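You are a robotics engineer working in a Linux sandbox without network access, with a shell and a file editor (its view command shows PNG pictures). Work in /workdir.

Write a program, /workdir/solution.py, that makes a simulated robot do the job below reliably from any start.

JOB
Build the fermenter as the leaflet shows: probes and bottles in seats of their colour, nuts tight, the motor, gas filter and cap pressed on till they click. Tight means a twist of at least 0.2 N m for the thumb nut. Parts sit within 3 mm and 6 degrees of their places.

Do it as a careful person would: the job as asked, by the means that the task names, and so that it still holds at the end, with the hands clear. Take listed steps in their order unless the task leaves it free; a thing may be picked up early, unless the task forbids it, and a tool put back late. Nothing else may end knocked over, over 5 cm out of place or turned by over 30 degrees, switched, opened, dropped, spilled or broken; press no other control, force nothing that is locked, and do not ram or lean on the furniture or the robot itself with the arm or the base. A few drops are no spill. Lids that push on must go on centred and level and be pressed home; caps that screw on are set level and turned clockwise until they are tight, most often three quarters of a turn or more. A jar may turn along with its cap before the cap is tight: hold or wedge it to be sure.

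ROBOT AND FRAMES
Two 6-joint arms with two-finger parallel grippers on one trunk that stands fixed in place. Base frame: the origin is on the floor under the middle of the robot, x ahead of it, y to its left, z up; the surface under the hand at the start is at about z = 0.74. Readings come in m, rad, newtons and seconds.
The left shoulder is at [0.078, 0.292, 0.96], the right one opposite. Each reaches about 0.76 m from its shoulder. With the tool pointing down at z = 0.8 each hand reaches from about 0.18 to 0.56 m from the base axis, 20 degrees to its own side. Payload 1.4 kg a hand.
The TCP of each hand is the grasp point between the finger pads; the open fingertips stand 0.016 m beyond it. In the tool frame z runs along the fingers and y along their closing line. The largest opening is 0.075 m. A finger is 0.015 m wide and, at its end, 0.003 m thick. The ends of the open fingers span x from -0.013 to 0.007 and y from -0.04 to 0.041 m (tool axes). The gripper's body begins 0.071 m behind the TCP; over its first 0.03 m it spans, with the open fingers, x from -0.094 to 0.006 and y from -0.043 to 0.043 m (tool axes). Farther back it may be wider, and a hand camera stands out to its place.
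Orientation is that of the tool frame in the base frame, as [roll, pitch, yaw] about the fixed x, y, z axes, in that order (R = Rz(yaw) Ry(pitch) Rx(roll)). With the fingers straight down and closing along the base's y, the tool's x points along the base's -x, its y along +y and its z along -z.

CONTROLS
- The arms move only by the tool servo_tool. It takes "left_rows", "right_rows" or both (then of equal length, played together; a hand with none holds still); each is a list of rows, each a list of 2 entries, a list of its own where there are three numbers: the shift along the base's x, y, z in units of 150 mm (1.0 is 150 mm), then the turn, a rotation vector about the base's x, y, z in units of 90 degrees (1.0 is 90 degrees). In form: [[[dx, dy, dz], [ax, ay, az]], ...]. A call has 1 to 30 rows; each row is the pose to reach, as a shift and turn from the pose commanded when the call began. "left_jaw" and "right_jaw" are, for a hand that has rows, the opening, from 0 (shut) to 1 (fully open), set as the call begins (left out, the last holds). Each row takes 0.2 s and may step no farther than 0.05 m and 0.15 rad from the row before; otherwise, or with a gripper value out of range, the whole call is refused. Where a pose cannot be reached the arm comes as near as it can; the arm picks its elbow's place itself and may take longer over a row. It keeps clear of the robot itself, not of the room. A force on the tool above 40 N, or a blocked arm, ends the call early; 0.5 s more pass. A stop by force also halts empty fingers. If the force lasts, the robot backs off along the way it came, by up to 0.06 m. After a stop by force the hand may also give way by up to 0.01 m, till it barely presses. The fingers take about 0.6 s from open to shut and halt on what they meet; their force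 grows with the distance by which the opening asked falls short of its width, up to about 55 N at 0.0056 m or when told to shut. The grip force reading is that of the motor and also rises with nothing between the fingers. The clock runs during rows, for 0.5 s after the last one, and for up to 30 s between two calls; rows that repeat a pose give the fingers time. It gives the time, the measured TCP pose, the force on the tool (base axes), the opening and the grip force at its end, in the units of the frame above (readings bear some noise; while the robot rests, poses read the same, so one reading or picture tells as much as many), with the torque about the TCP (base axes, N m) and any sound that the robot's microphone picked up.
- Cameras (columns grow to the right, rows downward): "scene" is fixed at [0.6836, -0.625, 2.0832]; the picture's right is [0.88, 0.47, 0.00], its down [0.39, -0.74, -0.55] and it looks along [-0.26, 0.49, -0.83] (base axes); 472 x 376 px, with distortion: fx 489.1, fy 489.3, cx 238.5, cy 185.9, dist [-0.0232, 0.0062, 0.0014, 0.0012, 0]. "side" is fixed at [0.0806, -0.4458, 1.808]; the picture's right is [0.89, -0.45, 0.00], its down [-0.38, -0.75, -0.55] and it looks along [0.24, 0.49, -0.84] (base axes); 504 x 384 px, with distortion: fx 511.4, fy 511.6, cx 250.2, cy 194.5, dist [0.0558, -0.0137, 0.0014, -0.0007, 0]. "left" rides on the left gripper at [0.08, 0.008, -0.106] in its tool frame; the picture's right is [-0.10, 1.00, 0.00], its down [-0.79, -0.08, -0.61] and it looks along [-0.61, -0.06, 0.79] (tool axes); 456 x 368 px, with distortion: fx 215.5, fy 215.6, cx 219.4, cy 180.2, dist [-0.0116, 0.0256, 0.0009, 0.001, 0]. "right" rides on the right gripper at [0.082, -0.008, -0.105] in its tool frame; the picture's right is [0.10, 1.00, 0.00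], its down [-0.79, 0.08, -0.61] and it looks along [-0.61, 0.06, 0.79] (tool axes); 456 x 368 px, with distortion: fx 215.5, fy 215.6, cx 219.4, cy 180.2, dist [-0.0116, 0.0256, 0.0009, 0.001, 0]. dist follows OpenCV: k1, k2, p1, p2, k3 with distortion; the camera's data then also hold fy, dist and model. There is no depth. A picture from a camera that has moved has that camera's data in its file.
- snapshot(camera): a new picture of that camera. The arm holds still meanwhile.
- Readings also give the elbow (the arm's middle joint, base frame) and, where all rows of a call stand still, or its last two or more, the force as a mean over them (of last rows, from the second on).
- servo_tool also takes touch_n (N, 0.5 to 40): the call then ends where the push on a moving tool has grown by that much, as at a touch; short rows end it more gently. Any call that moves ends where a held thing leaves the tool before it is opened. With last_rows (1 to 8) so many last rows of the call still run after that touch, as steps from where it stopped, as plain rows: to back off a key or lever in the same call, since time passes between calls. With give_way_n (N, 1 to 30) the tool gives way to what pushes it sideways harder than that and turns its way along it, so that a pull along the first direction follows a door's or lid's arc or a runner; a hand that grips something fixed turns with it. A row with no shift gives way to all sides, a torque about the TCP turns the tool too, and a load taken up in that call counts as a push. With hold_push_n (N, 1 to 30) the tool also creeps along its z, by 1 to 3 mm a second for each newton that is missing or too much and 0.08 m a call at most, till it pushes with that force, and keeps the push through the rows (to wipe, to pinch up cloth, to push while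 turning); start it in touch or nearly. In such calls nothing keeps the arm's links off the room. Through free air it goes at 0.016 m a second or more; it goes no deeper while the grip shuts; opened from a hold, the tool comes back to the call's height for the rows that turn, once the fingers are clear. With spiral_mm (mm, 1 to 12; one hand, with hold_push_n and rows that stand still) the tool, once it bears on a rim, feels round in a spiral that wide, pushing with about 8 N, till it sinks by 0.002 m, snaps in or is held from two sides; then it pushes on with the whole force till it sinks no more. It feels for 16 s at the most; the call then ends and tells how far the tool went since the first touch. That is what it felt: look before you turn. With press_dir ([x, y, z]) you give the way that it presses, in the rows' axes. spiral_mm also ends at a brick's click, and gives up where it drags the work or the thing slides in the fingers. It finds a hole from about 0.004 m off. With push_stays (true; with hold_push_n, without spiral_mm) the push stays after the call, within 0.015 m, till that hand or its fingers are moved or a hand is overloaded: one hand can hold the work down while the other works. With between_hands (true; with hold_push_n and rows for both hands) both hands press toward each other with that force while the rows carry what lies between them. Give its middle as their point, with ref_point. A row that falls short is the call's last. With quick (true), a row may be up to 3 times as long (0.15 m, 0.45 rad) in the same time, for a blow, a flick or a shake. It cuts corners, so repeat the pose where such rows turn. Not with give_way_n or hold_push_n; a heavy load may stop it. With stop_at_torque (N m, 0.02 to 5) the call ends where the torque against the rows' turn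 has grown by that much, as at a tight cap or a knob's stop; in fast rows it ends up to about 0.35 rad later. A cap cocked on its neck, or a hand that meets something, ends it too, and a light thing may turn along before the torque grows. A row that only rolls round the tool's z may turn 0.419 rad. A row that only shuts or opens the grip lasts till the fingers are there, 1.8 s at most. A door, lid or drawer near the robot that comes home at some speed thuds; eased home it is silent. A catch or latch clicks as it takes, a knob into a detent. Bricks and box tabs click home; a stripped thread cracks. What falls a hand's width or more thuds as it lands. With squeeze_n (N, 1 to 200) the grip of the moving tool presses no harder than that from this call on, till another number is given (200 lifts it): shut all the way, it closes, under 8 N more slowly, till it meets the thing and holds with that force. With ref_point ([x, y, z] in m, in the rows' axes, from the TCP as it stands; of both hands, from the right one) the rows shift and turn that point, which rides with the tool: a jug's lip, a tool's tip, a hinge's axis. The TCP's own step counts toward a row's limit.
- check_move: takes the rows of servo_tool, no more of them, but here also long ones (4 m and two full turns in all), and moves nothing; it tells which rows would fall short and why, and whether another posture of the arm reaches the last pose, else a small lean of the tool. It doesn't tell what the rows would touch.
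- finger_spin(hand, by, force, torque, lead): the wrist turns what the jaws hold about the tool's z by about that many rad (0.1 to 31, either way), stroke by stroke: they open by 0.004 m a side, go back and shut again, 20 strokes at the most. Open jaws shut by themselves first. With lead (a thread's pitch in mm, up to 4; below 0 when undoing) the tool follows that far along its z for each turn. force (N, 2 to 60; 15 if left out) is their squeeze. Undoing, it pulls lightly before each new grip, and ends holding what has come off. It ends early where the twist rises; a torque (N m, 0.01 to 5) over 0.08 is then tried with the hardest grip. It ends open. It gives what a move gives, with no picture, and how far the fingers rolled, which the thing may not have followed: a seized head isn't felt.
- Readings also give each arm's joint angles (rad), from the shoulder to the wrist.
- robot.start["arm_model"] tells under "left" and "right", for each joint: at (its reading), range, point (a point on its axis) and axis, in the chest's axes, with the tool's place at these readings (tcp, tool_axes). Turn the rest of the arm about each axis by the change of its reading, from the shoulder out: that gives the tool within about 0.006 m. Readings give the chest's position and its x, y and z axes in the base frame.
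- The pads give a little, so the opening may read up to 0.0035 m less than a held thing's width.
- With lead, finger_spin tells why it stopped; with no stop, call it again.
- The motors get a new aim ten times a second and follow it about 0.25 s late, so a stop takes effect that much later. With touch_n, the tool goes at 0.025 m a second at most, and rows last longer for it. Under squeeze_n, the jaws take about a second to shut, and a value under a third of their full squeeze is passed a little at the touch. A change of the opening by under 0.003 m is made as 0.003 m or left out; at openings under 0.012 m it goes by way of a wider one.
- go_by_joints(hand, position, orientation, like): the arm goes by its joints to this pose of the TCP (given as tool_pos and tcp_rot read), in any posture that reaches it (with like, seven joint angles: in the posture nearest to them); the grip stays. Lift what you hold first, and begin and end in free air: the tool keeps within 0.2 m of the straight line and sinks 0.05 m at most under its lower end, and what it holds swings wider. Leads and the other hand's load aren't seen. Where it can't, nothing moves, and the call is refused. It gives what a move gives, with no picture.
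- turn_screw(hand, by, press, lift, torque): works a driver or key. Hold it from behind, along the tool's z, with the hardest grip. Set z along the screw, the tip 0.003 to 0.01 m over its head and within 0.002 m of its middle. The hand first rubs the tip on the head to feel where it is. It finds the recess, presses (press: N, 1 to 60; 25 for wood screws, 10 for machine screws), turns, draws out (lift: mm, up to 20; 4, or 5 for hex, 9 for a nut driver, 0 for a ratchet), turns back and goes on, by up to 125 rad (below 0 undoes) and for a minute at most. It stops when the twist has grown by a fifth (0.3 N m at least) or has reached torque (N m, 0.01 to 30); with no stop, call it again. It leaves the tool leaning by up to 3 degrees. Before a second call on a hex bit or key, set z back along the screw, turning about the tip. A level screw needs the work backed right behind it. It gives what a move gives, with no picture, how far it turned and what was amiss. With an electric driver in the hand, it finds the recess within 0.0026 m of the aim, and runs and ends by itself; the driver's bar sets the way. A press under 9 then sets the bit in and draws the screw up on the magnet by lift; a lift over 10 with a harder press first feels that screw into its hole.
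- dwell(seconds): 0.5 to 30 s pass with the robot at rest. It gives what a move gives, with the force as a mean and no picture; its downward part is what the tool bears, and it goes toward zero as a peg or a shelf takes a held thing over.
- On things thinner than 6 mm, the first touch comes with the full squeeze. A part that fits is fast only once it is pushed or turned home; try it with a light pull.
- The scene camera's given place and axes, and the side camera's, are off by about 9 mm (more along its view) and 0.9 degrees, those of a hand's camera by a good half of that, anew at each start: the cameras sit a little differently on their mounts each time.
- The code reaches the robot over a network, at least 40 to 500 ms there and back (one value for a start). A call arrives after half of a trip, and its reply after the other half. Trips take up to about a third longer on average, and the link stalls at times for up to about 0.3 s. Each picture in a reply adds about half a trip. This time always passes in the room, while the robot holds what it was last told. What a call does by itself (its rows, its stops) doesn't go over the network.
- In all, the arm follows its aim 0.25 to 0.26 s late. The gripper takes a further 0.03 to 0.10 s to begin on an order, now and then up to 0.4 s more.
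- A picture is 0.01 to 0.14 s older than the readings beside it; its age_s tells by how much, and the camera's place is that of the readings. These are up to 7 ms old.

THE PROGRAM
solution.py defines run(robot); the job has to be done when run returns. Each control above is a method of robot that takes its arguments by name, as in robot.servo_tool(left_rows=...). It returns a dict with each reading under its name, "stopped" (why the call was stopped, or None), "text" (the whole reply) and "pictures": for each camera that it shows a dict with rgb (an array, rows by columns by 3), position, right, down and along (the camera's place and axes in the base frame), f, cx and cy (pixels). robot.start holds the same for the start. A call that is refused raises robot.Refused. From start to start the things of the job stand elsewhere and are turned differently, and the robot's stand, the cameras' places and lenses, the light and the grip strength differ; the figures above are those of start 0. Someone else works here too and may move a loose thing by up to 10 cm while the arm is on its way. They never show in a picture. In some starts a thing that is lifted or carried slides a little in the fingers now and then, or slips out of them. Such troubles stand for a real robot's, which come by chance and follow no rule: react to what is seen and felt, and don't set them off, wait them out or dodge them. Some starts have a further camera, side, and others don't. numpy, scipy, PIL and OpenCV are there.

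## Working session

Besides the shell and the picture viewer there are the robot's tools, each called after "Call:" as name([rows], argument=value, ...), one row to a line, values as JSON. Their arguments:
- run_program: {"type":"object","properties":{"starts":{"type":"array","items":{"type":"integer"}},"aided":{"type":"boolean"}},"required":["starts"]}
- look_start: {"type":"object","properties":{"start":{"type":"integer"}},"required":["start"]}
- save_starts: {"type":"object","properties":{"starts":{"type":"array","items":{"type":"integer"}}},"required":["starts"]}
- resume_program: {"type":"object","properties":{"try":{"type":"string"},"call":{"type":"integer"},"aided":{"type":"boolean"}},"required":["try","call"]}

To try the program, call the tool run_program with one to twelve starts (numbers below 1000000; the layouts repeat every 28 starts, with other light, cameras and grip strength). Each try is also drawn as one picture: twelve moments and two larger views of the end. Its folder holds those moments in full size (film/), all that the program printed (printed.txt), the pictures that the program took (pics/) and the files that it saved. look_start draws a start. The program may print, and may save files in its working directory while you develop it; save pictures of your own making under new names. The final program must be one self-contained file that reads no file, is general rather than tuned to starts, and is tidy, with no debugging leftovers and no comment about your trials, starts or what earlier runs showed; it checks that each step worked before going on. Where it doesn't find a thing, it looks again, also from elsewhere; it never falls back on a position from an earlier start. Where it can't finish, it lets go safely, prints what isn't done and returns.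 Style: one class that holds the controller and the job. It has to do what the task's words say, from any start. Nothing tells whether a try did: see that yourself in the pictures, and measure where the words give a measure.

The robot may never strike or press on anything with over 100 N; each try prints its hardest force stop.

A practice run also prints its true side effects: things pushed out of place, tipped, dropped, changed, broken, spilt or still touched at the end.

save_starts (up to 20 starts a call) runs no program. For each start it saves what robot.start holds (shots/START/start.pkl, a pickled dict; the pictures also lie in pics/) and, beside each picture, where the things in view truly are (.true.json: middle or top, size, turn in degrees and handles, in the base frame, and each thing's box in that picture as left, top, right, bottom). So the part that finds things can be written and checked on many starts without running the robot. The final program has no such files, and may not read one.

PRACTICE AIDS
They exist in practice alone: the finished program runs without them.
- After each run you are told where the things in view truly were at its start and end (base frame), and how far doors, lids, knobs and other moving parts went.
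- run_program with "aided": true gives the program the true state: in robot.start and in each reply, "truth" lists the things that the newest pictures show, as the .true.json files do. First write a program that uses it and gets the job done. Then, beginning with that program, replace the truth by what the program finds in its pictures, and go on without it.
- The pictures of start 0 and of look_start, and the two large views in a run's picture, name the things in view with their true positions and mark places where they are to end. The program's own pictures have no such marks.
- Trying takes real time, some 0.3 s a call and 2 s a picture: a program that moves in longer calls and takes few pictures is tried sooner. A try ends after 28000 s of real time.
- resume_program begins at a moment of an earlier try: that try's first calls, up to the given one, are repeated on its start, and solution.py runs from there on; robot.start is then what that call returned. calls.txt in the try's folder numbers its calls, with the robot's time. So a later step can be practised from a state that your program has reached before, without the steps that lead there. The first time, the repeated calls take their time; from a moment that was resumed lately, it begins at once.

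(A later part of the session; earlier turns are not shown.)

```bash
cd /workdir && cat src/a_head.py src/b_math.py src/e_parts.py
```

```text
"""Builds the bench fermenter with two soft, imprecise arms.

Every part is known by its shape. The hand cameras fit these shapes to the edges in their
pictures; one Kalman filter turns the fits into the places of the parts, the way a part
sits in the fingers, and the errors of the arms and the cameras.
"""
import itertools
from types import SimpleNamespace as Record

import cv2
import numpy as np
from numpy.linalg import inv as inverse
from scipy.spatial import ConvexHull
from scipy.spatial.transform import Rotation

MM = 1e-3
DEG = np.pi / 180
TABLE_Z = 0.74
HANDS = ("left", "right")
UP = np.array([0.0, 0.0, 1.0])


# ---------------------------------------------------------------- poses (4x4, singly or stacked)

def length(vectors):
    return np.sqrt(np.square(vectors).sum(-1))


def unit(vectors):
    return vectors / np.maximum(length(vectors), 1e-12)[..., None]


def wrap(angle):
    return (angle + np.pi) % (2 * np.pi) - np.pi


def polar(radius, degrees):
    return radius * np.cos(degrees * DEG), radius * np.sin(degrees * DEG)


def skew(v):
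    return np.array([[0, -v[2], v[1]], [v[2], 0, -v[0]], [-v[1], v[0], 0]], float)


def pose(position=(0, 0, 0), turn=(0, 0, 0)):
    """A pose from a position and a rotation vector or matrix."""
    result = np.eye(4)
    result[:3, :3] = turn if np.ndim(turn) == 2 else cv2.Rodrigues(np.array(turn, float))[0]
    result[:3, 3] = position
    return result


def hinge(axis, angles, point=(0, 0, 0)):
    """The moves that turn about an axis through a point."""
    across = np.zeros((4, 4))
    across[:3, :3] = skew(axis)
    across[:3, 3] = -skew(axis) @ point
    angles = np.asarray(angles)[..., None, None]
    return np.eye(4) + np.sin(angles) * across + (1 - np.cos(angles)) * (across @ across)


def apply(frame, points):
    """Many points in one frame, or one point in many."""
    return np.asarray(points, float) @ frame[..., :3, :3].swapaxes(-1, -2) + frame[..., :3, 3]


def raised(frame, height):
    return pose(UP * height) @ frame


def rotation_vector(frame):
    return Rotation.from_matrix(frame[..., :3, :3]).as_rotvec()


def adjoint(frame):
    """Carries a small move (shift, turn) from a frame's own axes to those it is given in."""
    turn = frame[:3, :3]
    return np.block([[turn, skew(frame[:3, 3]) @ turn], [np.zeros((3, 3)), turn]])


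def swing(axis, start, end):
    """The angle about an axis from one direction to another."""
    return np.arctan2(np.cross(start, end) @ axis, (start * end).sum(-1) - (start @ axis) * (end @ axis))


def frame_of(node):
    """The pose in the base frame of a node, which has a parent node and a local pose."""
    return np.eye(4) if node is None else frame_of(node.parent) @ node.local


def doubt(shift, turn, frame=None):
    """The covariance of a pose that is unsure by so many mm and mrad about a frame within it."""
    spread = np.diag(np.r_[np.ones(3) * shift, np.ones(3) * turn] * 1e-3)
    if frame is not None:
        spread = adjoint(frame) @ spread
    return spread @ spread.T


# ---------------------------------------------------------------- arm geometry

JOINTS = [0, 1, 3, 4, 5, 6]
SHOULDER, ELBOW, WRIST = 1, 2, [3, 4, 5]
STIFFNESS = np.array([80.0, 80.0, 80.0, 10.0, 10.0, 10.0])
FRICTION_LAG = np.array([0.004, 0.018, 0.012, 0.014, 0.013, 0.011])
BACKLASH = np.array([0.0016, 0.0, 0.0, 0.0006, 0.0014, 0.001])
SAG = np.array([0.0, -0.028, 0.004, -0.082, -0.138, 0.0])
HAND_MIDDLE = (-0.044, 0.0, -0.12)


def make_chain(model, chest):
    points = np.array(model["point"])[JOINTS] + chest
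    axes = unit(np.array(model["axis"])[JOINTS])
    at, (low, high) = np.array(model["at"])[JOINTS], np.array(model["range"])[JOINTS].T
    tool = pose(np.add(model["tcp"], chest), Rotation.from_matrix(np.transpose(model["tool_axes"])).as_matrix())
    wrist = points[5] + axes[5] * ((points[4] - points[5]) @ axes[5])
    bend = swing(axes[1], points[2] - points[1], points[3] - points[2])
    low[ELBOW] = at[ELBOW] - bend + 0.3
    return Record(points=points, axes=axes, at=at, low=low + 0.01, high=high - 0.01, tool=tool, wrist=wrist, bend=bend)


def link_moves(chain, joints):
    turns = (hinge(chain.axes[k], joints[..., k] - chain.at[k], chain.points[k]) for k in range(6))
    return list(itertools.accumulate(turns, np.matmul))


def forward(chain, joints):
    return link_moves(chain, joints)[-1] @ chain.tool


def joint_rates(chain, joints, point):
    """For each joint, how a turn of it shifts a point of the tool and turns the tool."""
    moves = link_moves(chain, joints)
    spot = apply(moves[-1] @ chain.tool, point)
    axes = np.stack([move[..., :3, :3] @ axis for move, axis in zip(moves, chain.axes)], -2)
    levers = np.stack([spot - apply(move, centre) for move, centre in zip(moves, chain.points)], -2)
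    return np.concatenate([np.cross(axes, levers), axes], -1)


def backward(chain, tools):
    """The joint angles for tool poses. Out of reach, the elbow comes out straight."""
    def solve(tools):
        points, axes = chain.points, chain.axes
        move = tools @ inverse(chain.tool)
        waist = swing(axes[0], chain.wrist - points[0], apply(move, chain.wrist) - points[0])
        move = hinge(axes[0], -waist, points[0]) @ move
        pitch = swing(axes[1], axes[5], move[..., :3, :3] @ axes[5])
        reach = apply(move, chain.wrist) + apply(hinge(axes[1], pitch), points[3] - chain.wrist) - points[1]
        move = hinge(axes[1], -pitch) @ move
        lean = swing(axes[4], axes[5], move[..., :3, :3] @ axes[5])
        roll = swing(axes[5], axes[4], (hinge(axes[4], -lean) @ move)[..., :3, :3] @ axes[4])
        upper, fore = length(points[2] - points[1]), length(points[3] - points[2])
        bend = np.arccos(np.clip((length(reach) ** 2 - upper ** 2 - fore ** 2) / (2 * upper * fore), -1, 1))
        lift = swing(axes[1], points[2] - points[1], reach)
        lift = lift - np.arctan2(fore * np.sin(bend), upper + fore * np.cos(bend))
        bend = bend - chain.bend
        return wrap(chain.at + np.stack([waist, lift, bend, pitch - lift - bend, lean, roll], -1))

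    rough = solve(tools)
    return rough + np.clip(rough - solve(forward(chain, rough)), -0.01, 0.01)


def joint_room(chain, joints):
    return np.minimum(joints - chain.low, chain.high - joints).min(-1)


def even_rows(chain, path, stride):
    """The joint angles, after the first of a path, that step the tool by at most a stride."""
    rows = []
    for start, end in zip(path, path[1:]):
        tools = forward(chain, np.linspace(start, end, 9))
        steps = inverse(tools[:-1]) @ tools[1:]
        longest = max(length(steps[:, :3, 3]).max(), length(rotation_vector(steps)).max() / 3)
        rows.extend(np.linspace(start, end, int(8 * longest / stride) + 2)[1:])
    return np.array(rows)


# ---------------------------------------------------------------- the hand

FULL_OPENING = 75 * MM
PINCH = np.array([-2.5, 0, 4]) * MM
CROWDING_COST = np.array([0, 0.3, 1, 3, 8, 20, 500])
WOBBLE = doubt(0.5, 2)
RUNG = 30 * MM
DETOUR_COST = 7
SPINS = np.arange(0, 360, 15) * DEG
TRIALS = np.array([(0, 0)] * 2 + [polar(0.45 * np.sqrt(k), 137.5 * k) for k in range(1, 16)]) * MM
TRUNK_MIDDLE, TRUNK_GUARD = (0, 0, 0.828), (0.168, 0.455, 0.035)


def pointing(heading, tilt):
    """The attitude of a tool that leans from straight down toward a heading, its camera behind."""
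    return hinge(UP, heading) @ hinge((0, 1, 0), np.pi - np.asarray(tilt))


def lifted(tools, height):
    """Tool poses higher up; close to the trunk, which overhangs the table, also farther out."""
    tools = raised(tools, height)
    tools[..., 0, 3] += np.clip(0.205 - tools[..., 0, 3], 0, 0.6 * height)
    return tools


def finger_shape(opening):
    tip = [(6, 0, 14.7), (6, 2.5, 14.7), (-3.3, 0, 16), (-3.3, 2, 16)]
    middle = [(6, 0, -12), (6, 7.3, -12), (-11.2, 0, 9.9), (-11.2, 2.5, 9.9)]
    root = [(6, 0, -50.6), (6, 23.4, -50.6), (-58.8, 0, -60), (-58.8, 22, -60), (6, 0, -60), (6, 23, -60)]
    return make_shape(blocks=[(np.add(corners, (0, opening / MM / 2, 0)) * (1, side, 1), "robot")
                              for corners in (tip + middle, middle + root) for side in (-1, 1)])


def palm_shape(opening):
    inner, outer = opening / MM / 2 - 1, opening / MM / 2 + 25
    return make_shape(blocks=[(box(-94, 7, -48, 48, -100, -52), "void"), (box(-30, 7, inner, outer, -62, -44), "void"),
                              (box(-30, 7, -outer, -inner, -62, -44), "void")])


def hand_points(opening):
    """Points on the fingers, palm, wrist and camera, each with the share of a margin that it
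    should keep above what lies under it."""
    points = []
    for z in (16, 13, 10, 5, 0, -6, -12, -18, -25, -31, -38, -44, -56):
        back = np.interp(z, (-44, -38, -25, -12, 0, 10, 16), (-94, -68, -43, -29, -18, -11, -3))
        thickness = np.interp(z, (-50, -12, 16), (23.5, 7.3, 2.3))
        xs = np.linspace(back, 6 if z < 16 else 2, int((6 - back) / 9) + 2)
        points += [(x, side * (opening / MM / 2 + y), z) for x in xs for y in (0, thickness) for side in (-1, 1)]
    points += itertools.product((-94, -60, -27, 6), (-46, -23, 0, 23, 46), (-54, -85))
    points += [(*np.add(polar(40, a), (-44, 0)), z) for a in range(0, 360, 45) for z in range(-120, -281, -32)]
    points += itertools.product((73, 88, 103), (-20, 0, 20), (-101, -133))
    points += [(x, 0, -114) for x in range(10, 70, 12)]
    points = np.array(points, float) * MM
    return points, np.clip((5 * MM - points[:, 2]) / (50 * MM), 0, 1)


def forearm_points(chain):
    along = chain.points[3] - chain.points[2]
    around = hinge(unit(along), np.arange(6) * 60 * DEG)[:, :3, :3] @ chain.axes[2] * 38 * MM
    return np.vstack([chain.points[2] + share * along + around for share in np.linspace(0, 1, 9)])


def scatter(frames, points):
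    """Many points in each of many frames."""
    return points @ frames[:, :3, :3].swapaxes(1, 2) + frames[:, None, :3, 3]


def crowding(reliefs, spots, shares=1.0):
    """For each set of spots, the cost of the narrowest margin around the things that it breaks."""
    broken = spots[..., 2:] < heights_at(reliefs, spots) + np.outer(shares, MARGINS).astype(np.float32)
    return CROWDING_COST[broken.any(1).sum(1)]


# ---------------------------------------------------------------- the parts (mm, degrees, newtons)

POSTS = [polar(77.9, angle) for angle in (0, 110, -110)]
PORTS = {paint: polar(36, 72 * k) for k, paint in enumerate(("red", "green", "blue", "yellow", "black"))}
SEATS = {"orange": (55.3, 110), "blue": (55.3, -110), "black": (-65.8, -112.8)}
RACK_HOLES = 0, -45, -90, -135, -180
WIDE_HOLE = 45
DECK, RACK_TOP, HEAD_TOP, PORT_TOP, BOSS_TOP, POST_TOP = 14.3, 120.3, 10.8, 22, 30, 148.3


def bottle_shape(paint):
    return make_shape([stack((18, 52.5, "white"), ((18, 11.2), 60.5, "white"), (13.5, 76, paint))])


SHAPES = {
    "robot": make_shape([stack((48, 250, "robot"), at=(60, y), foot=119) for y in (-300, 300)],
                        [(box(-85, 163, -450, 450, 55, 119), "robot")]),
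    "leaflet": make_shape(blocks=[([(x, y, z) for x, z in ((0, 5.5), (2, 4), (150.6, 265.5), (152.6, 264))
                                    for y in (-210, 210)], "paper")]),
    "base": make_shape([tube(60.4, 65.7, DECK, 41, "black"), tube(11.2, 15.4, DECK, 34.2, "black", SEATS["black"])]
                       + [tube(18.5, 22.3, DECK, 34.1, paint, SEATS[paint]) for paint in ("orange", "blue")]
                       + [stack((3.9, POST_TOP, "steel"), at=post, foot=DECK) for post in POSTS],
                       [(box(-87.5, 97.3, -135.2, 134.6, 5.3, DECK), "white")]),
    "rack": make_shape([disc(14.6, RACK_TOP, "steel", (0, WIDE_HOLE))],
                       [(box(-24, 24, -206.8, 72.8, 100.3, RACK_TOP), "white"),
                        (box(-24, 24, -206.8, -201.6, 3.7, 100.3), "white"),
                        (box(-24, 24, 67.6, 72.8, 3.7, 100.3), "white"), (box(-34, 34, -206.8, 72.8, 0, 3.7), "white")]),
    "vessel": make_shape([tube(53.6, 58.1, 96.9, 105, "glass")]),
    "cage": make_shape([tube(43.1, 49.6, 1.5, 2.5, "steel"), tube(43.1, 49.6, 86, 87.6, "steel")]),
    "ring": make_shape([(0, 0, [(59, 0, "red"), (62.8, 0, "red"), (62.8, 16, "red"), (51.9, 16, "red"),
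                                (51.9, 10, "maroon"), (59, 10, "maroon"), (59, 0, "maroon")])]),
    "head": make_shape([tube(14.35, 18.85, HEAD_TOP, BOSS_TOP, "steel"), disc(14.35, HEAD_TOP, "void")]
                       + [tube(5.4, 10.35, HEAD_TOP, PORT_TOP, paint, at) for paint, at in PORTS.items()]
                       + [disc(5.4, HEAD_TOP, "void", at) for at in PORTS.values()]
                       + [disc(4.8, HEAD_TOP, "hole", post) for post in POSTS],
                       [([(*np.add(at, polar(radius, angle)), z) for z in (0, HEAD_TOP)
                          for at, radius, step in [((0, 0), 63.9, 10)] + [(post, 13.2, 20) for post in POSTS]
                          for angle in range(0, 360, step)], "steel")]),
    "nut": make_shape([(0, 0, [(r, z, "gold") for r, z in ((4.7, 0), (8.5, 0), (8.5, 8.5), (13.2, 8.5), (13.2, 19),
                                                           (4.7, 19), (4.7, 0))])]),
    "stirrer": make_shape([stack((8.2, 8.6, "steel"), (3, 96.5, "steel"), (13.6, 112.4, "steel"), (17.9, 134, "steel"),
                                 (5.7, 144, "gold"))]),
    "yellow probe": make_shape([stack((2.4, 90.5, "steel"), (8.8, 120, "yellow"))]),
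    "blue probe": make_shape([stack((4.9, 100.5, "glass"), (8.8, 131.6, "blue"), (4.7, 140, "gold"))]),
    "black tube": make_shape([stack((3, 108.4, "steel"), (8.8, 131.5, "black"), (2.6, 142, "steel"))]),
    "green tube": make_shape([stack((4.6, 17, "steel"), (3, 106.4, "steel"), (8.8, 135.7, "green"),
                                    (2.8, 146, "steel"))]),
    "condenser": make_shape([stack((4.6, 24.3, "steel"), (8.8, 43.4, "red"), (11, 86.4, "steel"),
                                   ((11, 8.9), 89.4, "steel"), (5.9, 100, "steel"))]),
    "motor": make_shape([stack((16, 12.3, "steel"), (19.6, 51.3, "black"), ((19.6, 13.9), 56.8, "black"),
                               (7.9, 57, "steel"))]),
    "cap": make_shape([stack((11.85, 17.2, "red"))]),
    "filter": make_shape([(0, 0, [(0, 0, "white"), (7.8, 0, "white"), (7.8, 14, "white"), (13, 14, "white"),
                                  (13, 20.5, "white"), (11.1, 24.4, "white"), (7, 24.4, "green"),
                                  (2.1, 24.4, "white"), (2.1, 35, "white"), (0, 35, "white")])]),
    "acid bottle": bottle_shape("orange"),
    "alkali bottle": bottle_shape("blue"),
    "vial": make_shape([stack((10.9, 42, "beige"), ((10.9, 7.5), 48.7, "beige"), (9.3, 64, "black"))]),
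}


def step(name, parent, seat, gates, pinch, width, wall=0, tilts=(-20, 50), weight=0.2, push=4, lies=None,
         hangs=0, spare=18, clear=0, drop=0, squeeze=40, release=7):
    """One step of the leaflet.

    seat: where the part's foot ends, in the frame of its parent.
    gates: the narrow places on the way there, as (height on the part, height on the parent).
    pinch, width, wall: the height, thickness and distance from the axis of what the fingers take.
    tilts: how far the hand may lean against the part's axis.
    lies: the height of the foot and the slope of the axis when the part lies on its side.
    """
    return Record(name=name, parent=parent, seat=np.array(seat) * MM, gates=np.array(gates) * MM, pinch=pinch * MM,
                  width=width * MM, wall=wall * MM, tilts=tilts, weight=weight, push=push, hangs=hangs * MM,
                  spare=spare * MM, clear=clear * MM, drop=drop * MM, squeeze=squeeze, release=release * MM,
                  lies=[pose((-pinch * MM / 2, 0, lies[0] * MM), (0, (90 - lies[1]) * DEG, 0))] if lies else [])


def probe_step(name, paint, collar, pinch, width=17.6):
    return step(name, "head", (*PORTS[paint], PORT_TOP - collar), [(0, PORT_TOP)], pinch, width, tilts=(-20, 40),
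                hangs=collar)


LEAFLET = [
    step("vessel", "base", (0, 0, DECK), [(0, 41)], 98, 6, wall=55.5, tilts=(-10, 40), weight=3.6, clear=POST_TOP),
    step("cage", "vessel", (0, 0, 5), [(0, 105)], 93, 5.5, wall=46.8, tilts=(-10, 55), weight=0.6, drop=12, release=3.5),
    step("ring", "vessel", (0, 0, 93), [(0, 105)], 17, 11, wall=57.4, tilts=(-10, 35)),
    step("head", "base", (0, 0, 123.8), [(0, POST_TOP)], 30, 37.7, tilts=(0, 35), weight=3.3, spare=4.5, release=4.5),
    *[step("nut", "base", (*post, 141.4), [(0, POST_TOP)], 18, 27) for post in POSTS],
    step("stirrer", "head", (0, 0, BOSS_TOP - 112.4), [(0, BOSS_TOP), (96.5, BOSS_TOP)], 129, 36, tilts=(-20, 40),
         weight=0.8, hangs=112.4, lies=(8.2, 4.9)),
    probe_step("green tube", "green", 106.4, 125),
    probe_step("black tube", "black", 108.4, 125),
    probe_step("blue probe", "blue", 100.5, 120),
    probe_step("yellow probe", "yellow", 90.5, 109),
    step("motor", "stirrer", (0, 0, 134), [(0, 144)], 42, 39.5, weight=1.0, push=28),
    probe_step("condenser", "red", 24.3, 103, width=11.8),
    step("cap", "condenser", (0, 0, 89.4), [(0, 100)], 16, 23.7, push=28),
    step("filter", "green tube", (0, 0, 135.7), [(0, 146)], 21, 26, push=28),
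    step("acid bottle", "base", (*SEATS["orange"], DECK), [(0, 34.1)], 74, 27, weight=0.5, lies=(18, 0)),
    step("alkali bottle", "base", (*SEATS["blue"], DECK), [(0, 34.1)], 74, 27, weight=0.5, lies=(18, 0)),
    step("vial", "base", (*SEATS["black"], DECK), [(0, 34.1)], 62, 18.6, lies=(11, 0)),
]
SEARCH_ORDER = ["base", "rack", "leaflet", "condenser", "yellow probe", "green tube", "blue probe", "black tube", "ring",
                "head", "vessel", "cage", "acid bottle", "alkali bottle", "motor", "stirrer", "vial", "filter", "cap", "nut"]


def grips(part, lying):
    """The poses of the tool in a part's frame in which it can be held, and the drawback of each."""
    tilts = np.arange(-90, 91, 5) if lying else np.arange(part.tilts[0], part.tilts[1] + 1, 5)
    sides = (-part.wall, part.wall) if part.wall else (0,)
    headings = range(0, 360, 18) if part.name == "head" else (0,)
    choices = list(itertools.product(tilts, sides, headings))
    tools = [pose((0, side, part.pinch)) @ pointing(heading * DEG, tilt * DEG) @ pose(-PINCH)
             for tilt, side, heading in choices]
    return np.array(tools), np.minimum(np.square((np.array(choices)[:, 0] - 8) / 18), 5)


def make_berth(parent, seat, gates=(), clear=0.0, home=False):
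    """A place to put a part, with its gates as (height on the part, lift at which it is met)."""
    gates = [(height, level - height - seat[2]) for height, level in gates]
    rise = max(clear - seat[2], 15 * MM, *(entry for _, entry in gates)) + 14 * MM
    return Record(parent=parent, local=pose(seat), gates=gates, rise=rise, home=home, spin=0.0)
```

```bash
cd /workdir && cat src/f_state.py
```

```text
def require(condition, complaint):
    if not condition:
        raise RuntimeError(complaint)


class Builder:
    """The controller and the job."""

    def __init__(self, robot):
        self.robot = robot
        self.random = np.random.default_rng(0)
        self.nodes, self.covariance, self.views = [], np.zeros((0, 0)), []
        self.arms = [self.add_arm(name, robot.start) for name in HANDS]
        self.read(robot.start)
        for arm in self.arms:
            arm.camera.local = inverse(forward(arm.chain, arm.joints)) @ camera_pose(robot.start["pictures"][arm.name])
        self.things = [self.add_thing(name) for name in ("robot", "base", "rack", "leaflet")]
        self.trunk, self.base, self.rack, self.leaflet = self.things
        self.trunk.known = True
        self.attach(self.trunk, None, pose(UP * TABLE_Z), doubt((1, 1, 1), (1, 1, 2)))
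        self.parts = [self.add_thing(part.name, part) for part in LEAFLET]
        self.things += self.parts

    # ------------------------------------------------------------ what is where (the Kalman filter)

    def add_node(self, parent, spread, **fields):
        node = Record(slot=slice(len(self.covariance), len(self.covariance) + 6), basis=np.eye(6), **fields)
        self.nodes.append(node)
        self.covariance = np.pad(self.covariance, (0, 6))
        self.attach(node, parent, np.eye(4), spread)
        return node

    def add_thing(self, name, part=None):
        return self.add_node(None, 0, name=name, part=part, shape=SHAPES[name], known=False, seen=False, done=False,
                             play=None, top=None, top_frame=0)

    def add_arm(self, name, start):
        """An arm is a chain of nodes, one for each kind of error, from its stand to its camera."""
        chain = make_chain(start["arm_model"][name], start["chest position"])
        stand = self.add_node(None, doubt((8, 4, 3), (5, 14, 5), pose(chain.points[0])))
        links = self.add_node(stand, doubt(12, 45))
        flange = self.add_node(links, doubt(1.5, 6))
        tool = self.add_node(flange, WOBBLE)
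        camera = self.add_node(tool, doubt((4, 4, 7), 6))
        return Record(name=name, chain=chain, stand=stand, links=links, flange=flange, tool=tool, camera=camera,
                      joints=chain.at, aim=chain.at, offsets=np.zeros(6), slack=np.zeros(6), held=None,
                      lag=np.array([FRICTION_LAG, FRICTION_LAG]), in_step=False, parked=False)

    def attach(self, node, parent, local, spread):
        """Sets a node anew, forgetting what was known of it."""
        node.parent, node.local = parent, local
        self.covariance[node.slot] = self.covariance[:, node.slot] = 0
        self.covariance[node.slot, node.slot] = spread

    def rates(self, node):
        """How the errors of all nodes move one of them."""
        rates = np.zeros((6, len(self.covariance)))
        while node:
            rates[:, node.slot] = adjoint(frame_of(node)) @ node.basis
            node = node.parent
        return rates

    def bending(self, arm, joints):
        """How far the joints truly stand from their readings."""
        return arm.offsets + arm.slack + SAG * joint_rates(arm.chain, joints, HAND_MIDDLE)[..., 2]

    def pose_links(self, arm):
        joints = arm.joints + self.bending(arm, arm.joints)
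        arm.links.local = forward(arm.chain, joints)
        rates = joint_rates(arm.chain, joints, (0, 0, 0)).reshape(6, 2, 3)
        arm.links.basis = (rates @ arm.links.local[:3, :3]).reshape(6, 6).T

    def tools_at(self, arm, joints):
        bent = joints + self.bending(arm, joints)
        return arm.stand.local @ forward(arm.chain, bent) @ arm.flange.local @ arm.tool.local

    def joints_for(self, arm, tools):
        bent = backward(arm.chain, inverse(arm.stand.local) @ tools @ inverse(arm.flange.local @ arm.tool.local))
        return bent - self.bending(arm, bent - self.bending(arm, bent))

    def read(self, reply):
        """Takes in a reply's readings. What was learnt of an arm's wobble fades as it moves."""
        for arm in self.arms:
            reading = {key.removeprefix(arm.name + "_"): value for key, value in reply.items()}
            tool = pose(reading["tool_pos"], Rotation.from_euler("xyz", reading["tcp_rot"]).as_matrix())
            joints = np.array(reading["joint angles"])[JOINTS]
            joints += np.clip(backward(arm.chain, tool) - joints, -0.006, 0.006)
            moved, arm.joints = joints - arm.joints, joints
            arm.slack = np.clip(arm.slack - moved, -BACKLASH, BACKLASH)
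            arm.opening, arm.force, arm.moment = reading["opening"], reading["ft_force"], reading["moment"]
            keep, wobble = np.exp(-length(moved) / 0.8), arm.tool
            wobble.local = pose(keep * wobble.local[:3, 3], keep * rotation_vector(wobble.local))
            self.covariance[wobble.slot] *= keep
            self.covariance[:, wobble.slot] *= keep
            self.covariance[wobble.slot, wobble.slot] += (1 - keep ** 2) * WOBBLE
            self.pose_links(arm)

    def scene(self, view, without=None):
        things = [(thing.shape, frame_of(thing)) for thing in self.things if thing.known and thing is not without]
        return things + [(shape, view.camera @ view.tool) for shape in view.hand]

    def spread_in_view(self, arm, node, frame):
        """How the errors of all nodes move a node against a camera, and the covariance of that."""
        rates = adjoint(inverse(frame)) @ (self.rates(node) - self.rates(arm.camera))
        return rates, rates @ self.covariance @ rates.T

    def correct(self, rates, spread, fit):
        gain = self.covariance @ rates.T @ inverse(np.eye(6) + fit.information @ spread)
        change = gain @ fit.pull
        self.covariance -= gain @ fit.information @ (rates @ self.covariance)
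        self.covariance = (self.covariance + self.covariance.T) / 2
        for node in self.nodes:
            node.local = node.local @ pose(*change[node.slot].reshape(2, 3))
        for arm in self.arms:
            arm.offsets = arm.offsets + change[arm.links.slot]
            self.pose_links(arm)

    def observe(self, arm, view, thing):
        """Fits a thing to the newest view, and corrects everything by it if it shows as it should."""
        frame, others = frame_of(thing), self.scene(view, thing)
        rates, spread = self.spread_in_view(arm, thing, frame)
        distance = length(apply(frame, thing.shape.centre) - view.camera[:3, 3])
        spread += doubt(distance, distance / thing.shape.reach, pose(thing.shape.centre)) * 0.4
        fit = fit_shape(view, thing.shape, frame, spread, others)
        if thing.play is not None and fit.evidence > 8 and (thing is arm.held or fit.support < 0.6):
            shifted = fit_shape(view, thing.shape, frame, spread + thing.play, others)
            if shifted.support > max(fit.support + 0.03 + 1 / fit.evidence, 0.5):
                fit, spread = shifted, spread + thing.play
                self.covariance[thing.slot, thing.slot] += thing.play
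        thing.seen = fit.support > 0.38 and fit.support > min(0.36 + 0.02 * fit.shift, 0.56)
        thing.missed = fit.support < 0.25 and fit.evidence > 10 and distance < 0.35
        if thing.seen:
            self.correct(rates, spread, fit)
            view.camera = frame_of(arm.camera)
        return fit

    def look(self, arm):
        """Takes a picture and corrects everything by the known things in it."""
        view = make_view(self.robot.snapshot(camera=arm.name)["pictures"][arm.name])
        view.camera, view.tool, view.arm = frame_of(arm.camera), inverse(arm.camera.local), arm
        view.hand = finger_shape(arm.opening), palm_shape(arm.opening)
        for thing in [self.base, self.rack, *self.parts]:
            thing.seen = thing.missed = False
            if thing.known and remoteness(view, thing.shape, frame_of(thing)) < 0.35:
                self.observe(arm, view, thing)
        view.spread = self.spread_in_view(arm, None, np.eye(4))[1]
        return view
```

```bash
cd /workdir && cat src/g_motion.py src/h_search.py
```

```text
    # ------------------------------------------------------------ moving an arm

    def play(self, arm, aims, opening=None, **options):
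        """Sends joint aims as rows of tool poses. Returns the text of the replies."""
        aims = np.clip(aims, arm.chain.low, arm.chain.high)
        aims = even_rows(arm.chain, [arm.aim, *aims], (140 if options.get("quick") else 47) * MM)
        if opening is not None:
            options[arm.name + "_jaw"] = float(np.clip(opening / FULL_OPENING, 0, 1))
        arm.parked, text = False, ""
        for batch in np.array_split(aims, (len(aims) + 23) // 24):
            start, tools = forward(arm.chain, arm.aim), forward(arm.chain, batch)
            shifts, turns = tools[:, :3, 3] - start[:3, 3], rotation_vector(tools @ inverse(start))
            options[arm.name + "_rows"] = np.stack([shifts / 0.15, turns / (90 * DEG)], 1).tolist()
            reply = self.robot.servo_tool(**options)
            self.read(reply)
            arm.aim, text = batch[-1], text + reply["text"]
            if reply["stopped"] or any("out of reach" in key for key in reply):
                arm.aim, arm.in_step = arm.joints, False
                raise RuntimeError(f"the {arm.name} arm was stopped: {reply['stopped'] or 'out of reach'}")
        return text

    def fall_in_step(self, arm):
        """Rows count from the commanded pose, so that pose is first set to a known one."""
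        aim = np.clip(arm.joints, arm.chain.low, arm.chain.high)
        tool = forward(arm.chain, aim)
        angles = Rotation.from_matrix(tool[:3, :3]).as_euler("xyz")
        self.read(self.robot.go_by_joints(hand=arm.name, position=tool[:3, 3].tolist(), orientation=angles.tolist(),
                                          like=np.insert(aim, 2, 0).tolist()))
        arm.aim, arm.in_step = aim, True

    def bias(self, arm, joints, push=0.0):
        """How far the soft joints are aimed past their places to bear what is held and to push it down."""
        if not arm.held:
            return -push * joint_rates(arm.chain, joints, PINCH)[..., 2] / STIFFNESS
        middle = apply(arm.held.local, (0, 0, arm.held.shape.centre[2]))
        return (arm.held.part.weight - push) * joint_rates(arm.chain, joints, middle)[..., 2] / STIFFNESS

    def glide(self, arm, path, stride, opening=None, free=True):
        """Follows a path of joint angles with each aim ahead by its joint's friction, which free moves measure."""
        rows = even_rows(arm.chain, [arm.joints, *path], stride)
        steps = np.diff([arm.joints, *rows], axis=0)
        ways = np.clip(steps / 0.0008, -1, 1)
        centred = rows + self.bias(arm, rows)
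        aims = centred + ways * np.where(ways > 0, *arm.lag)
        self.play(arm, [*aims, aims[-1], aims[-1], centred[-1]], opening)
        if free:
            short = np.clip((rows[-1] - arm.joints) * ways[-1], -0.008, 0.008)
            steady = np.array([(steps[-3:] > 0.004).all(0), (steps[-3:] < -0.004).all(0)]) & (len(rows) > 2)
            arm.lag = np.clip(arm.lag + 0.4 * short * steady, 0, 2.5 * FRICTION_LAG)

    def slide(self, arm, goal, stride=10 * MM, opening=None, free=True):
        """Moves the tool straight to a pose."""
        start = frame_of(arm.tool)
        move = inverse(start) @ goal
        shares = np.linspace(0, 1, int(length(move[:3, 3]) / stride) + 2)[1:]
        tools = np.array([start @ pose(share * move[:3, 3], share * rotation_vector(move)) for share in shares])
        self.glide(arm, self.joints_for(arm, tools), 1.2 * stride, opening, free)

    def steer(self, arm, miss, tolerance, joints=WRIST[:2]):
        """Nudges wrist joints, which yield smoothly to short pulses, until a function of the tool pose is near zero."""
        threshold = np.full(len(joints), 0.009)
        for _ in range(8):
            misses = np.array([miss(tool) for tool in self.tools_at(arm, arm.joints + 1e-3 * np.eye(7, 6))])
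            if length(misses[6]) < tolerance:
                break
            wanted = np.clip(np.linalg.solve((misses[joints] - misses[6]).T, -1e-3 * misses[6]), -0.04, 0.04)
            pulse, before = np.zeros(6), arm.joints
            pulse[joints] = (wanted / 0.7 + np.sign(wanted) * threshold) * (abs(wanted) > 2 * tolerance)
            self.play(arm, before + self.bias(arm, before) + np.outer((1, 1, 0.3), pulse))
            short = (wanted - (arm.joints - before)[joints]) * np.sign(pulse[joints])
            threshold = np.clip(threshold + np.clip(1.2 * short, -0.003, 0.003), 0.003, 0.03)

    def set_jaws(self, arm, opening, squeeze=200):
        """Moves the fingers while the arm rests without strain."""
        self.play(arm, [arm.joints] * (8 if opening == 0 else 4), opening, squeeze_n=squeeze)

    def reliefs(self, without=None):
        things = [thing for thing in self.things
                  if thing.known and thing is not without and all(thing is not arm.held for arm in self.arms)]
        for thing in things:
            frame = frame_of(thing)
            if abs((frame - thing.top_frame) * (0.1, 0.1, 0.1, 1)).max() > 0.5 * MM:
                thing.top, thing.top_frame = top_view(thing.shape, frame), frame
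        return reliefs_of(thing.top for thing in things)

    def hazard(self, arm, joints, opening, reliefs, passing=False):
        """The cost of how near the arm comes to things, at each of some joint angles."""
        points, shares = hand_points(opening)
        tools, moves = self.tools_at(arm, joints), link_moves(arm.chain, joints)
        cost = crowding(reliefs, scatter(tools, points), 1.0 if passing else shares)
        cost += crowding(reliefs, scatter(arm.stand.local @ moves[ELBOW], forearm_points(arm.chain)))
        near = np.flatnonzero(tools[:, 0, 3] < 0.33)
        as_read = scatter(moves[-1][near] @ arm.chain.tool, points)
        cost[near] += CROWDING_COST[-1] * (abs(as_read - TRUNK_MIDDLE) < TRUNK_GUARD).all(2).any(1)
        if passing and arm.held:
            cost += crowding(reliefs, scatter(tools @ arm.held.local, arm.held.shape.skin))
        return cost

    def awkwardness(self, arm, tools, opening, reliefs, passing=False):
        """The cost of tool poses, for the joints and for what stands near; infinite where one won't do."""
        joints = self.joints_for(arm, tools)
        room = joint_room(arm.chain, joints)
        cost = np.where(room > 0.04, 5 * np.clip(1 - room / 0.25, 0, 1) ** 2, np.inf)
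        cost += 4 * (joints[:, 4] - np.pi / 2) ** 2
        for batch in np.array_split(np.flatnonzero(room > 0.04), len(tools) // 300 + 1):
            if len(batch):
                cost[batch] += self.hazard(arm, joints[batch], opening, reliefs, passing)
        return np.where(cost < CROWDING_COST[-1], cost, np.inf)

    def travel(self, arm, goal, opening=None):
        """Takes the tool up, across and down to a pose, with the other arm out of the way."""
        for other in self.arms:
            if other is not arm:
                self.park(other)
        self.cross(arm, goal, opening)

    def park(self, arm):
        if not arm.parked:
            side = np.sign(arm.chain.points[0, 1])
            self.cross(arm, pose((0.22, 0.56 * side, 1.04)) @ pointing(side, 0.3))
            arm.parked = True

    def ladder(self, arm, tool):
        """Joint angles that lift the tool straight up in steps, leaning it outward where reach runs short."""
        foot = apply(tool @ arm.held.local, (0, 0, 0)) if arm.held else tool[:3, 3]
        across = unit(np.cross(UP, foot - arm.chain.points[0]))
        leaning = hinge(across, -np.arange(0, 60, 2) * DEG, foot) @ tool
        rungs, lean = [self.joints_for(arm, tool)], 0
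        for lift in np.arange(RUNG, 1.25 - tool[2, 3], RUNG):
            joints = self.joints_for(arm, raised(leaning[lean:], lift))
            within = np.flatnonzero(joint_room(arm.chain, joints) > 0.04)
            if not len(within):
                break
            rungs.append(joints[within[0]])
            lean += within[0]
        return np.array(rungs)

    def cross(self, arm, goal, opening=None):
        if not arm.in_step:
            self.fall_in_step(arm)
        start, reliefs, width = frame_of(arm.tool), self.reliefs(), max(arm.opening, opening or 0)
        up, down = self.ladder(arm, start), self.ladder(arm, goal)
        climbs = [np.cumsum(self.hazard(arm, rungs, width, reliefs, True) + 0.02) for rungs in (up, down)]
        routes = {}
        for height in np.arange(min(start[2, 3], goal[2, 3]), 1.25, RUNG):
            i, j = (int(np.clip(round((height - tool[2, 3]) / RUNG), 0, len(rungs) - 1))
                    for tool, rungs in ((start, up), (goal, down)))
            hazard = self.hazard(arm, even_rows(arm.chain, [up[i], down[j]], 12 * MM), width, reliefs, True)
            routes[i, j] = climbs[0][i] + 2 * hazard.sum() + climbs[1][j]
            if not hazard.any():
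                break
        i, j = min(routes, key=routes.get)
        if opening is not None and opening > arm.opening + 3 * MM and climbs[0][0] > 1 and i > 0:
            self.glide(arm, up[1:i + 1], 35 * MM)
            i = 0
        self.glide(arm, [*up[1:i + 1], *down[j::-1]], 35 * MM, opening)

    # ------------------------------------------------------------ finding things

    def best_view(self, arm, spots, wanted, earlier=()):
        """The high pose, unlike some earlier ones, that shows most of the wanted spots, and how well it shows each."""
        count, shoulder = 900, arm.chain.points[0]
        bearing, radius, height, twist, tilt = self.random.uniform((-1.3, 0.2, 0.98, -1.7, -0.3),
                                                                   (1.3, 0.5, 1.06, 1.7, 0.6), (count, 5)).T
        tools = pointing(bearing + twist, tilt) @ hinge((1, 0, 0), self.random.uniform(-0.4, 0.4, count))
        tools[:, :3, 3] = np.c_[shoulder[0] + radius * np.cos(bearing), shoulder[1] + radius * np.sin(bearing), height]
        reliefs = self.reliefs()
        tools = tools[self.awkwardness(arm, tools, FULL_OPENING, reliefs, True) < 2.5]
        shown = visibility(tools @ arm.camera.local, spots, reliefs[..., 0])
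        gain = shown @ wanted
        for joints in earlier:
            gain *= np.minimum(length((self.joints_for(arm, tools) - joints) * (1, 1, 1, 1, 2, 1)), 1.5)
        return tools[gain.argmax()], shown[gain.argmax()]

    def keep(self, view):
        """Keeps a view for finding things, tied to the base."""
        view.open, view.anchor = open_table(view, self.scene(view)), inverse(frame_of(self.base)) @ view.camera
        self.views = self.views[-19:] + [view]

    def observe_fingers(self, arm, view):
        fingers, palm = view.hand
        rates, spread = self.spread_in_view(arm, arm.tool, frame_of(arm.tool))
        spread += doubt(0.2, 3)
        fit = fit_shape(view, fingers, frame_of(arm.tool), spread, [(palm, frame_of(arm.tool))])
        if fit.support > 0.5:
            self.correct(rates, spread, fit)
            view.camera, view.tool = frame_of(arm.camera), inverse(arm.camera.local)

    def calibrate(self, arm):
        """Learns an arm's errors from views of its own fingers and of the base."""
        spots, earlier = np.mgrid[-0.1:0.11:0.04, -0.14:0.15:0.04, 0.05:0.06].reshape(3, -1).T, []
        for _ in range(14):
            middle = frame_of(self.base)[:3, 3] if self.base.known else (0.38, self.random.uniform(0, 0.2), TABLE_Z)
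            self.travel(arm, self.best_view(arm, middle + spots, np.ones(len(spots)), earlier)[0], FULL_OPENING)
            view = self.look(arm)
            self.observe_fingers(arm, view)
            if not self.base.known:
                self.keep(view)
                if self.locate(self.base):
                    self.observe(arm, view, self.base)
                self.base.known, self.views = self.base.seen, []
            if self.base.seen:
                self.observe(arm, view, self.trunk)
                self.keep(view)
                earlier.append(arm.joints)
            if len(earlier) == 4:
                return
        raise RuntimeError("the base is not to be seen")

    def weigh(self, thing, frame, spread):
        """Fits a thing near a pose to the kept views. Returns how well they bear it out, and the fitted pose."""
        trust = evidence = count = 0
        for view in sorted(self.views, key=lambda view: remoteness(view, thing.shape, frame)):
            if remoteness(view, thing.shape, frame) > 0.5 or count == (4 if thing.part else 8):
                break
            to_thing = adjoint(inverse(frame))
            unsure = spread + (doubt(1.2, 4) if self.base.known else to_thing @ view.spread @ to_thing.T)
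            fit = fit_shape(view, thing.shape, frame, unsure, self.scene(view, thing))
            trust, evidence = trust + fit.support * fit.evidence, evidence + fit.evidence
            count += fit.evidence > 0
            if fit.support > 0.4:
                gain = spread @ inverse(np.eye(6) + fit.information @ unsure)
                frame = frame @ pose(*(gain @ fit.pull).reshape(2, 3))
                spread = spread - 0.8 * gain @ fit.information @ spread
            if count == 2 and trust < 0.1 * evidence:
                break
        return trust / (evidence + 4), frame

    def candidates(self, thing):
        """Poses at which a thing may be, with the node that each rests on and how unsure it is."""
        part = thing.part
        if part and part.hangs and self.rack.known:
            for berth in self.rack_berths(thing):
                yield self.rack, frame_of(berth), doubt((1, 1, 0.3), (15, 15, 0), pose(UP * part.hangs))
        taken, reach = self.reliefs(self.trunk)[..., 0] > TABLE_Z + MM, (5, 5, 0.2) if part else (15, 25, 0)
        if thing is self.leaflet:
            taken[:map_cells(apply(frame_of(self.base), self.base.shape.high))[0]] = True
        for attitude in [np.eye(4)] + (part.lies if part else []):
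            turns = attitude[2, 2] < 0.9 or thing.name == "head"
            headings = np.arange(0, 360, 6) if turns else np.zeros(1) if part else np.arange(-24, 25, 3)
            spread = doubt(reach, (0, 0, 60 * (len(headings) > 1)), inverse(attitude))
            for frame in likely_places(self.views, thing.shape, attitude, headings * DEG, taken, 5):
                yield self.base if self.base.known else None, frame, spread

    def locate(self, thing):
        """Looks for a thing in the kept views."""
        for view in self.views:
            view.camera = frame_of(self.base) @ view.anchor
        best = Record(score=0)
        for parent, frame, spread in self.candidates(thing):
            score, frame = self.weigh(thing, frame, spread)
            if score > best.score:
                best = Record(score=score, parent=parent, frame=frame, spread=spread)
            if score > 0.6 and thing is not self.leaflet:
                break
        if best.score > 0.42:
            self.attach(thing, best.parent, inverse(frame_of(best.parent)) @ best.frame,
                        best.spread * (4 if thing is self.base else 1))
            thing.known, thing.play = True, best.spread if thing.part else None
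            for view in self.views:
                view.open = np.minimum(view.open, open_table(view, [(thing.shape, best.frame)]))
        return thing.known

    def locate_all(self):
        missing = [thing for name in SEARCH_ORDER for thing in self.things if thing.name == name and not thing.known]
        return all([self.locate(thing) for thing in missing])

    def survey(self, middle, extent):
        """Looks over the table from ever new places, around a point first, until everything is found."""
        (x0, y0), (x1, y1) = WORK_AREA
        spots = np.mgrid[x0:x1:0.025, y0:y1:0.025, TABLE_Z + 0.012:1].reshape(3, -1).T
        wanted = 1 / (1 + length((spots - middle)[:, :2] / extent) ** 6)
        for view in self.views:
            wanted *= 1 - 0.6 * visibility(view.camera[None], spots, self.reliefs()[..., 0])[0]
        next_try = 0.45 * wanted.sum()
        for count in range(30):
            wanted *= heights_at(self.reliefs()[..., 3], spots) < spots[:, 2]
            offers = [(arm, *self.best_view(arm, spots, wanted)) for arm in self.arms if not arm.held]
            arm, tool, shown = max(offers, key=lambda offer: offer[2] @ wanted / (1 + offer[0].parked))
            self.travel(arm, tool, FULL_OPENING)
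            self.keep(self.look(arm))
            wanted *= 1 - 0.7 * shown
            if wanted.sum() < next_try or count % 6 == 5:
                next_try = 0.55 * wanted.sum()
                if self.locate_all():
                    return
```

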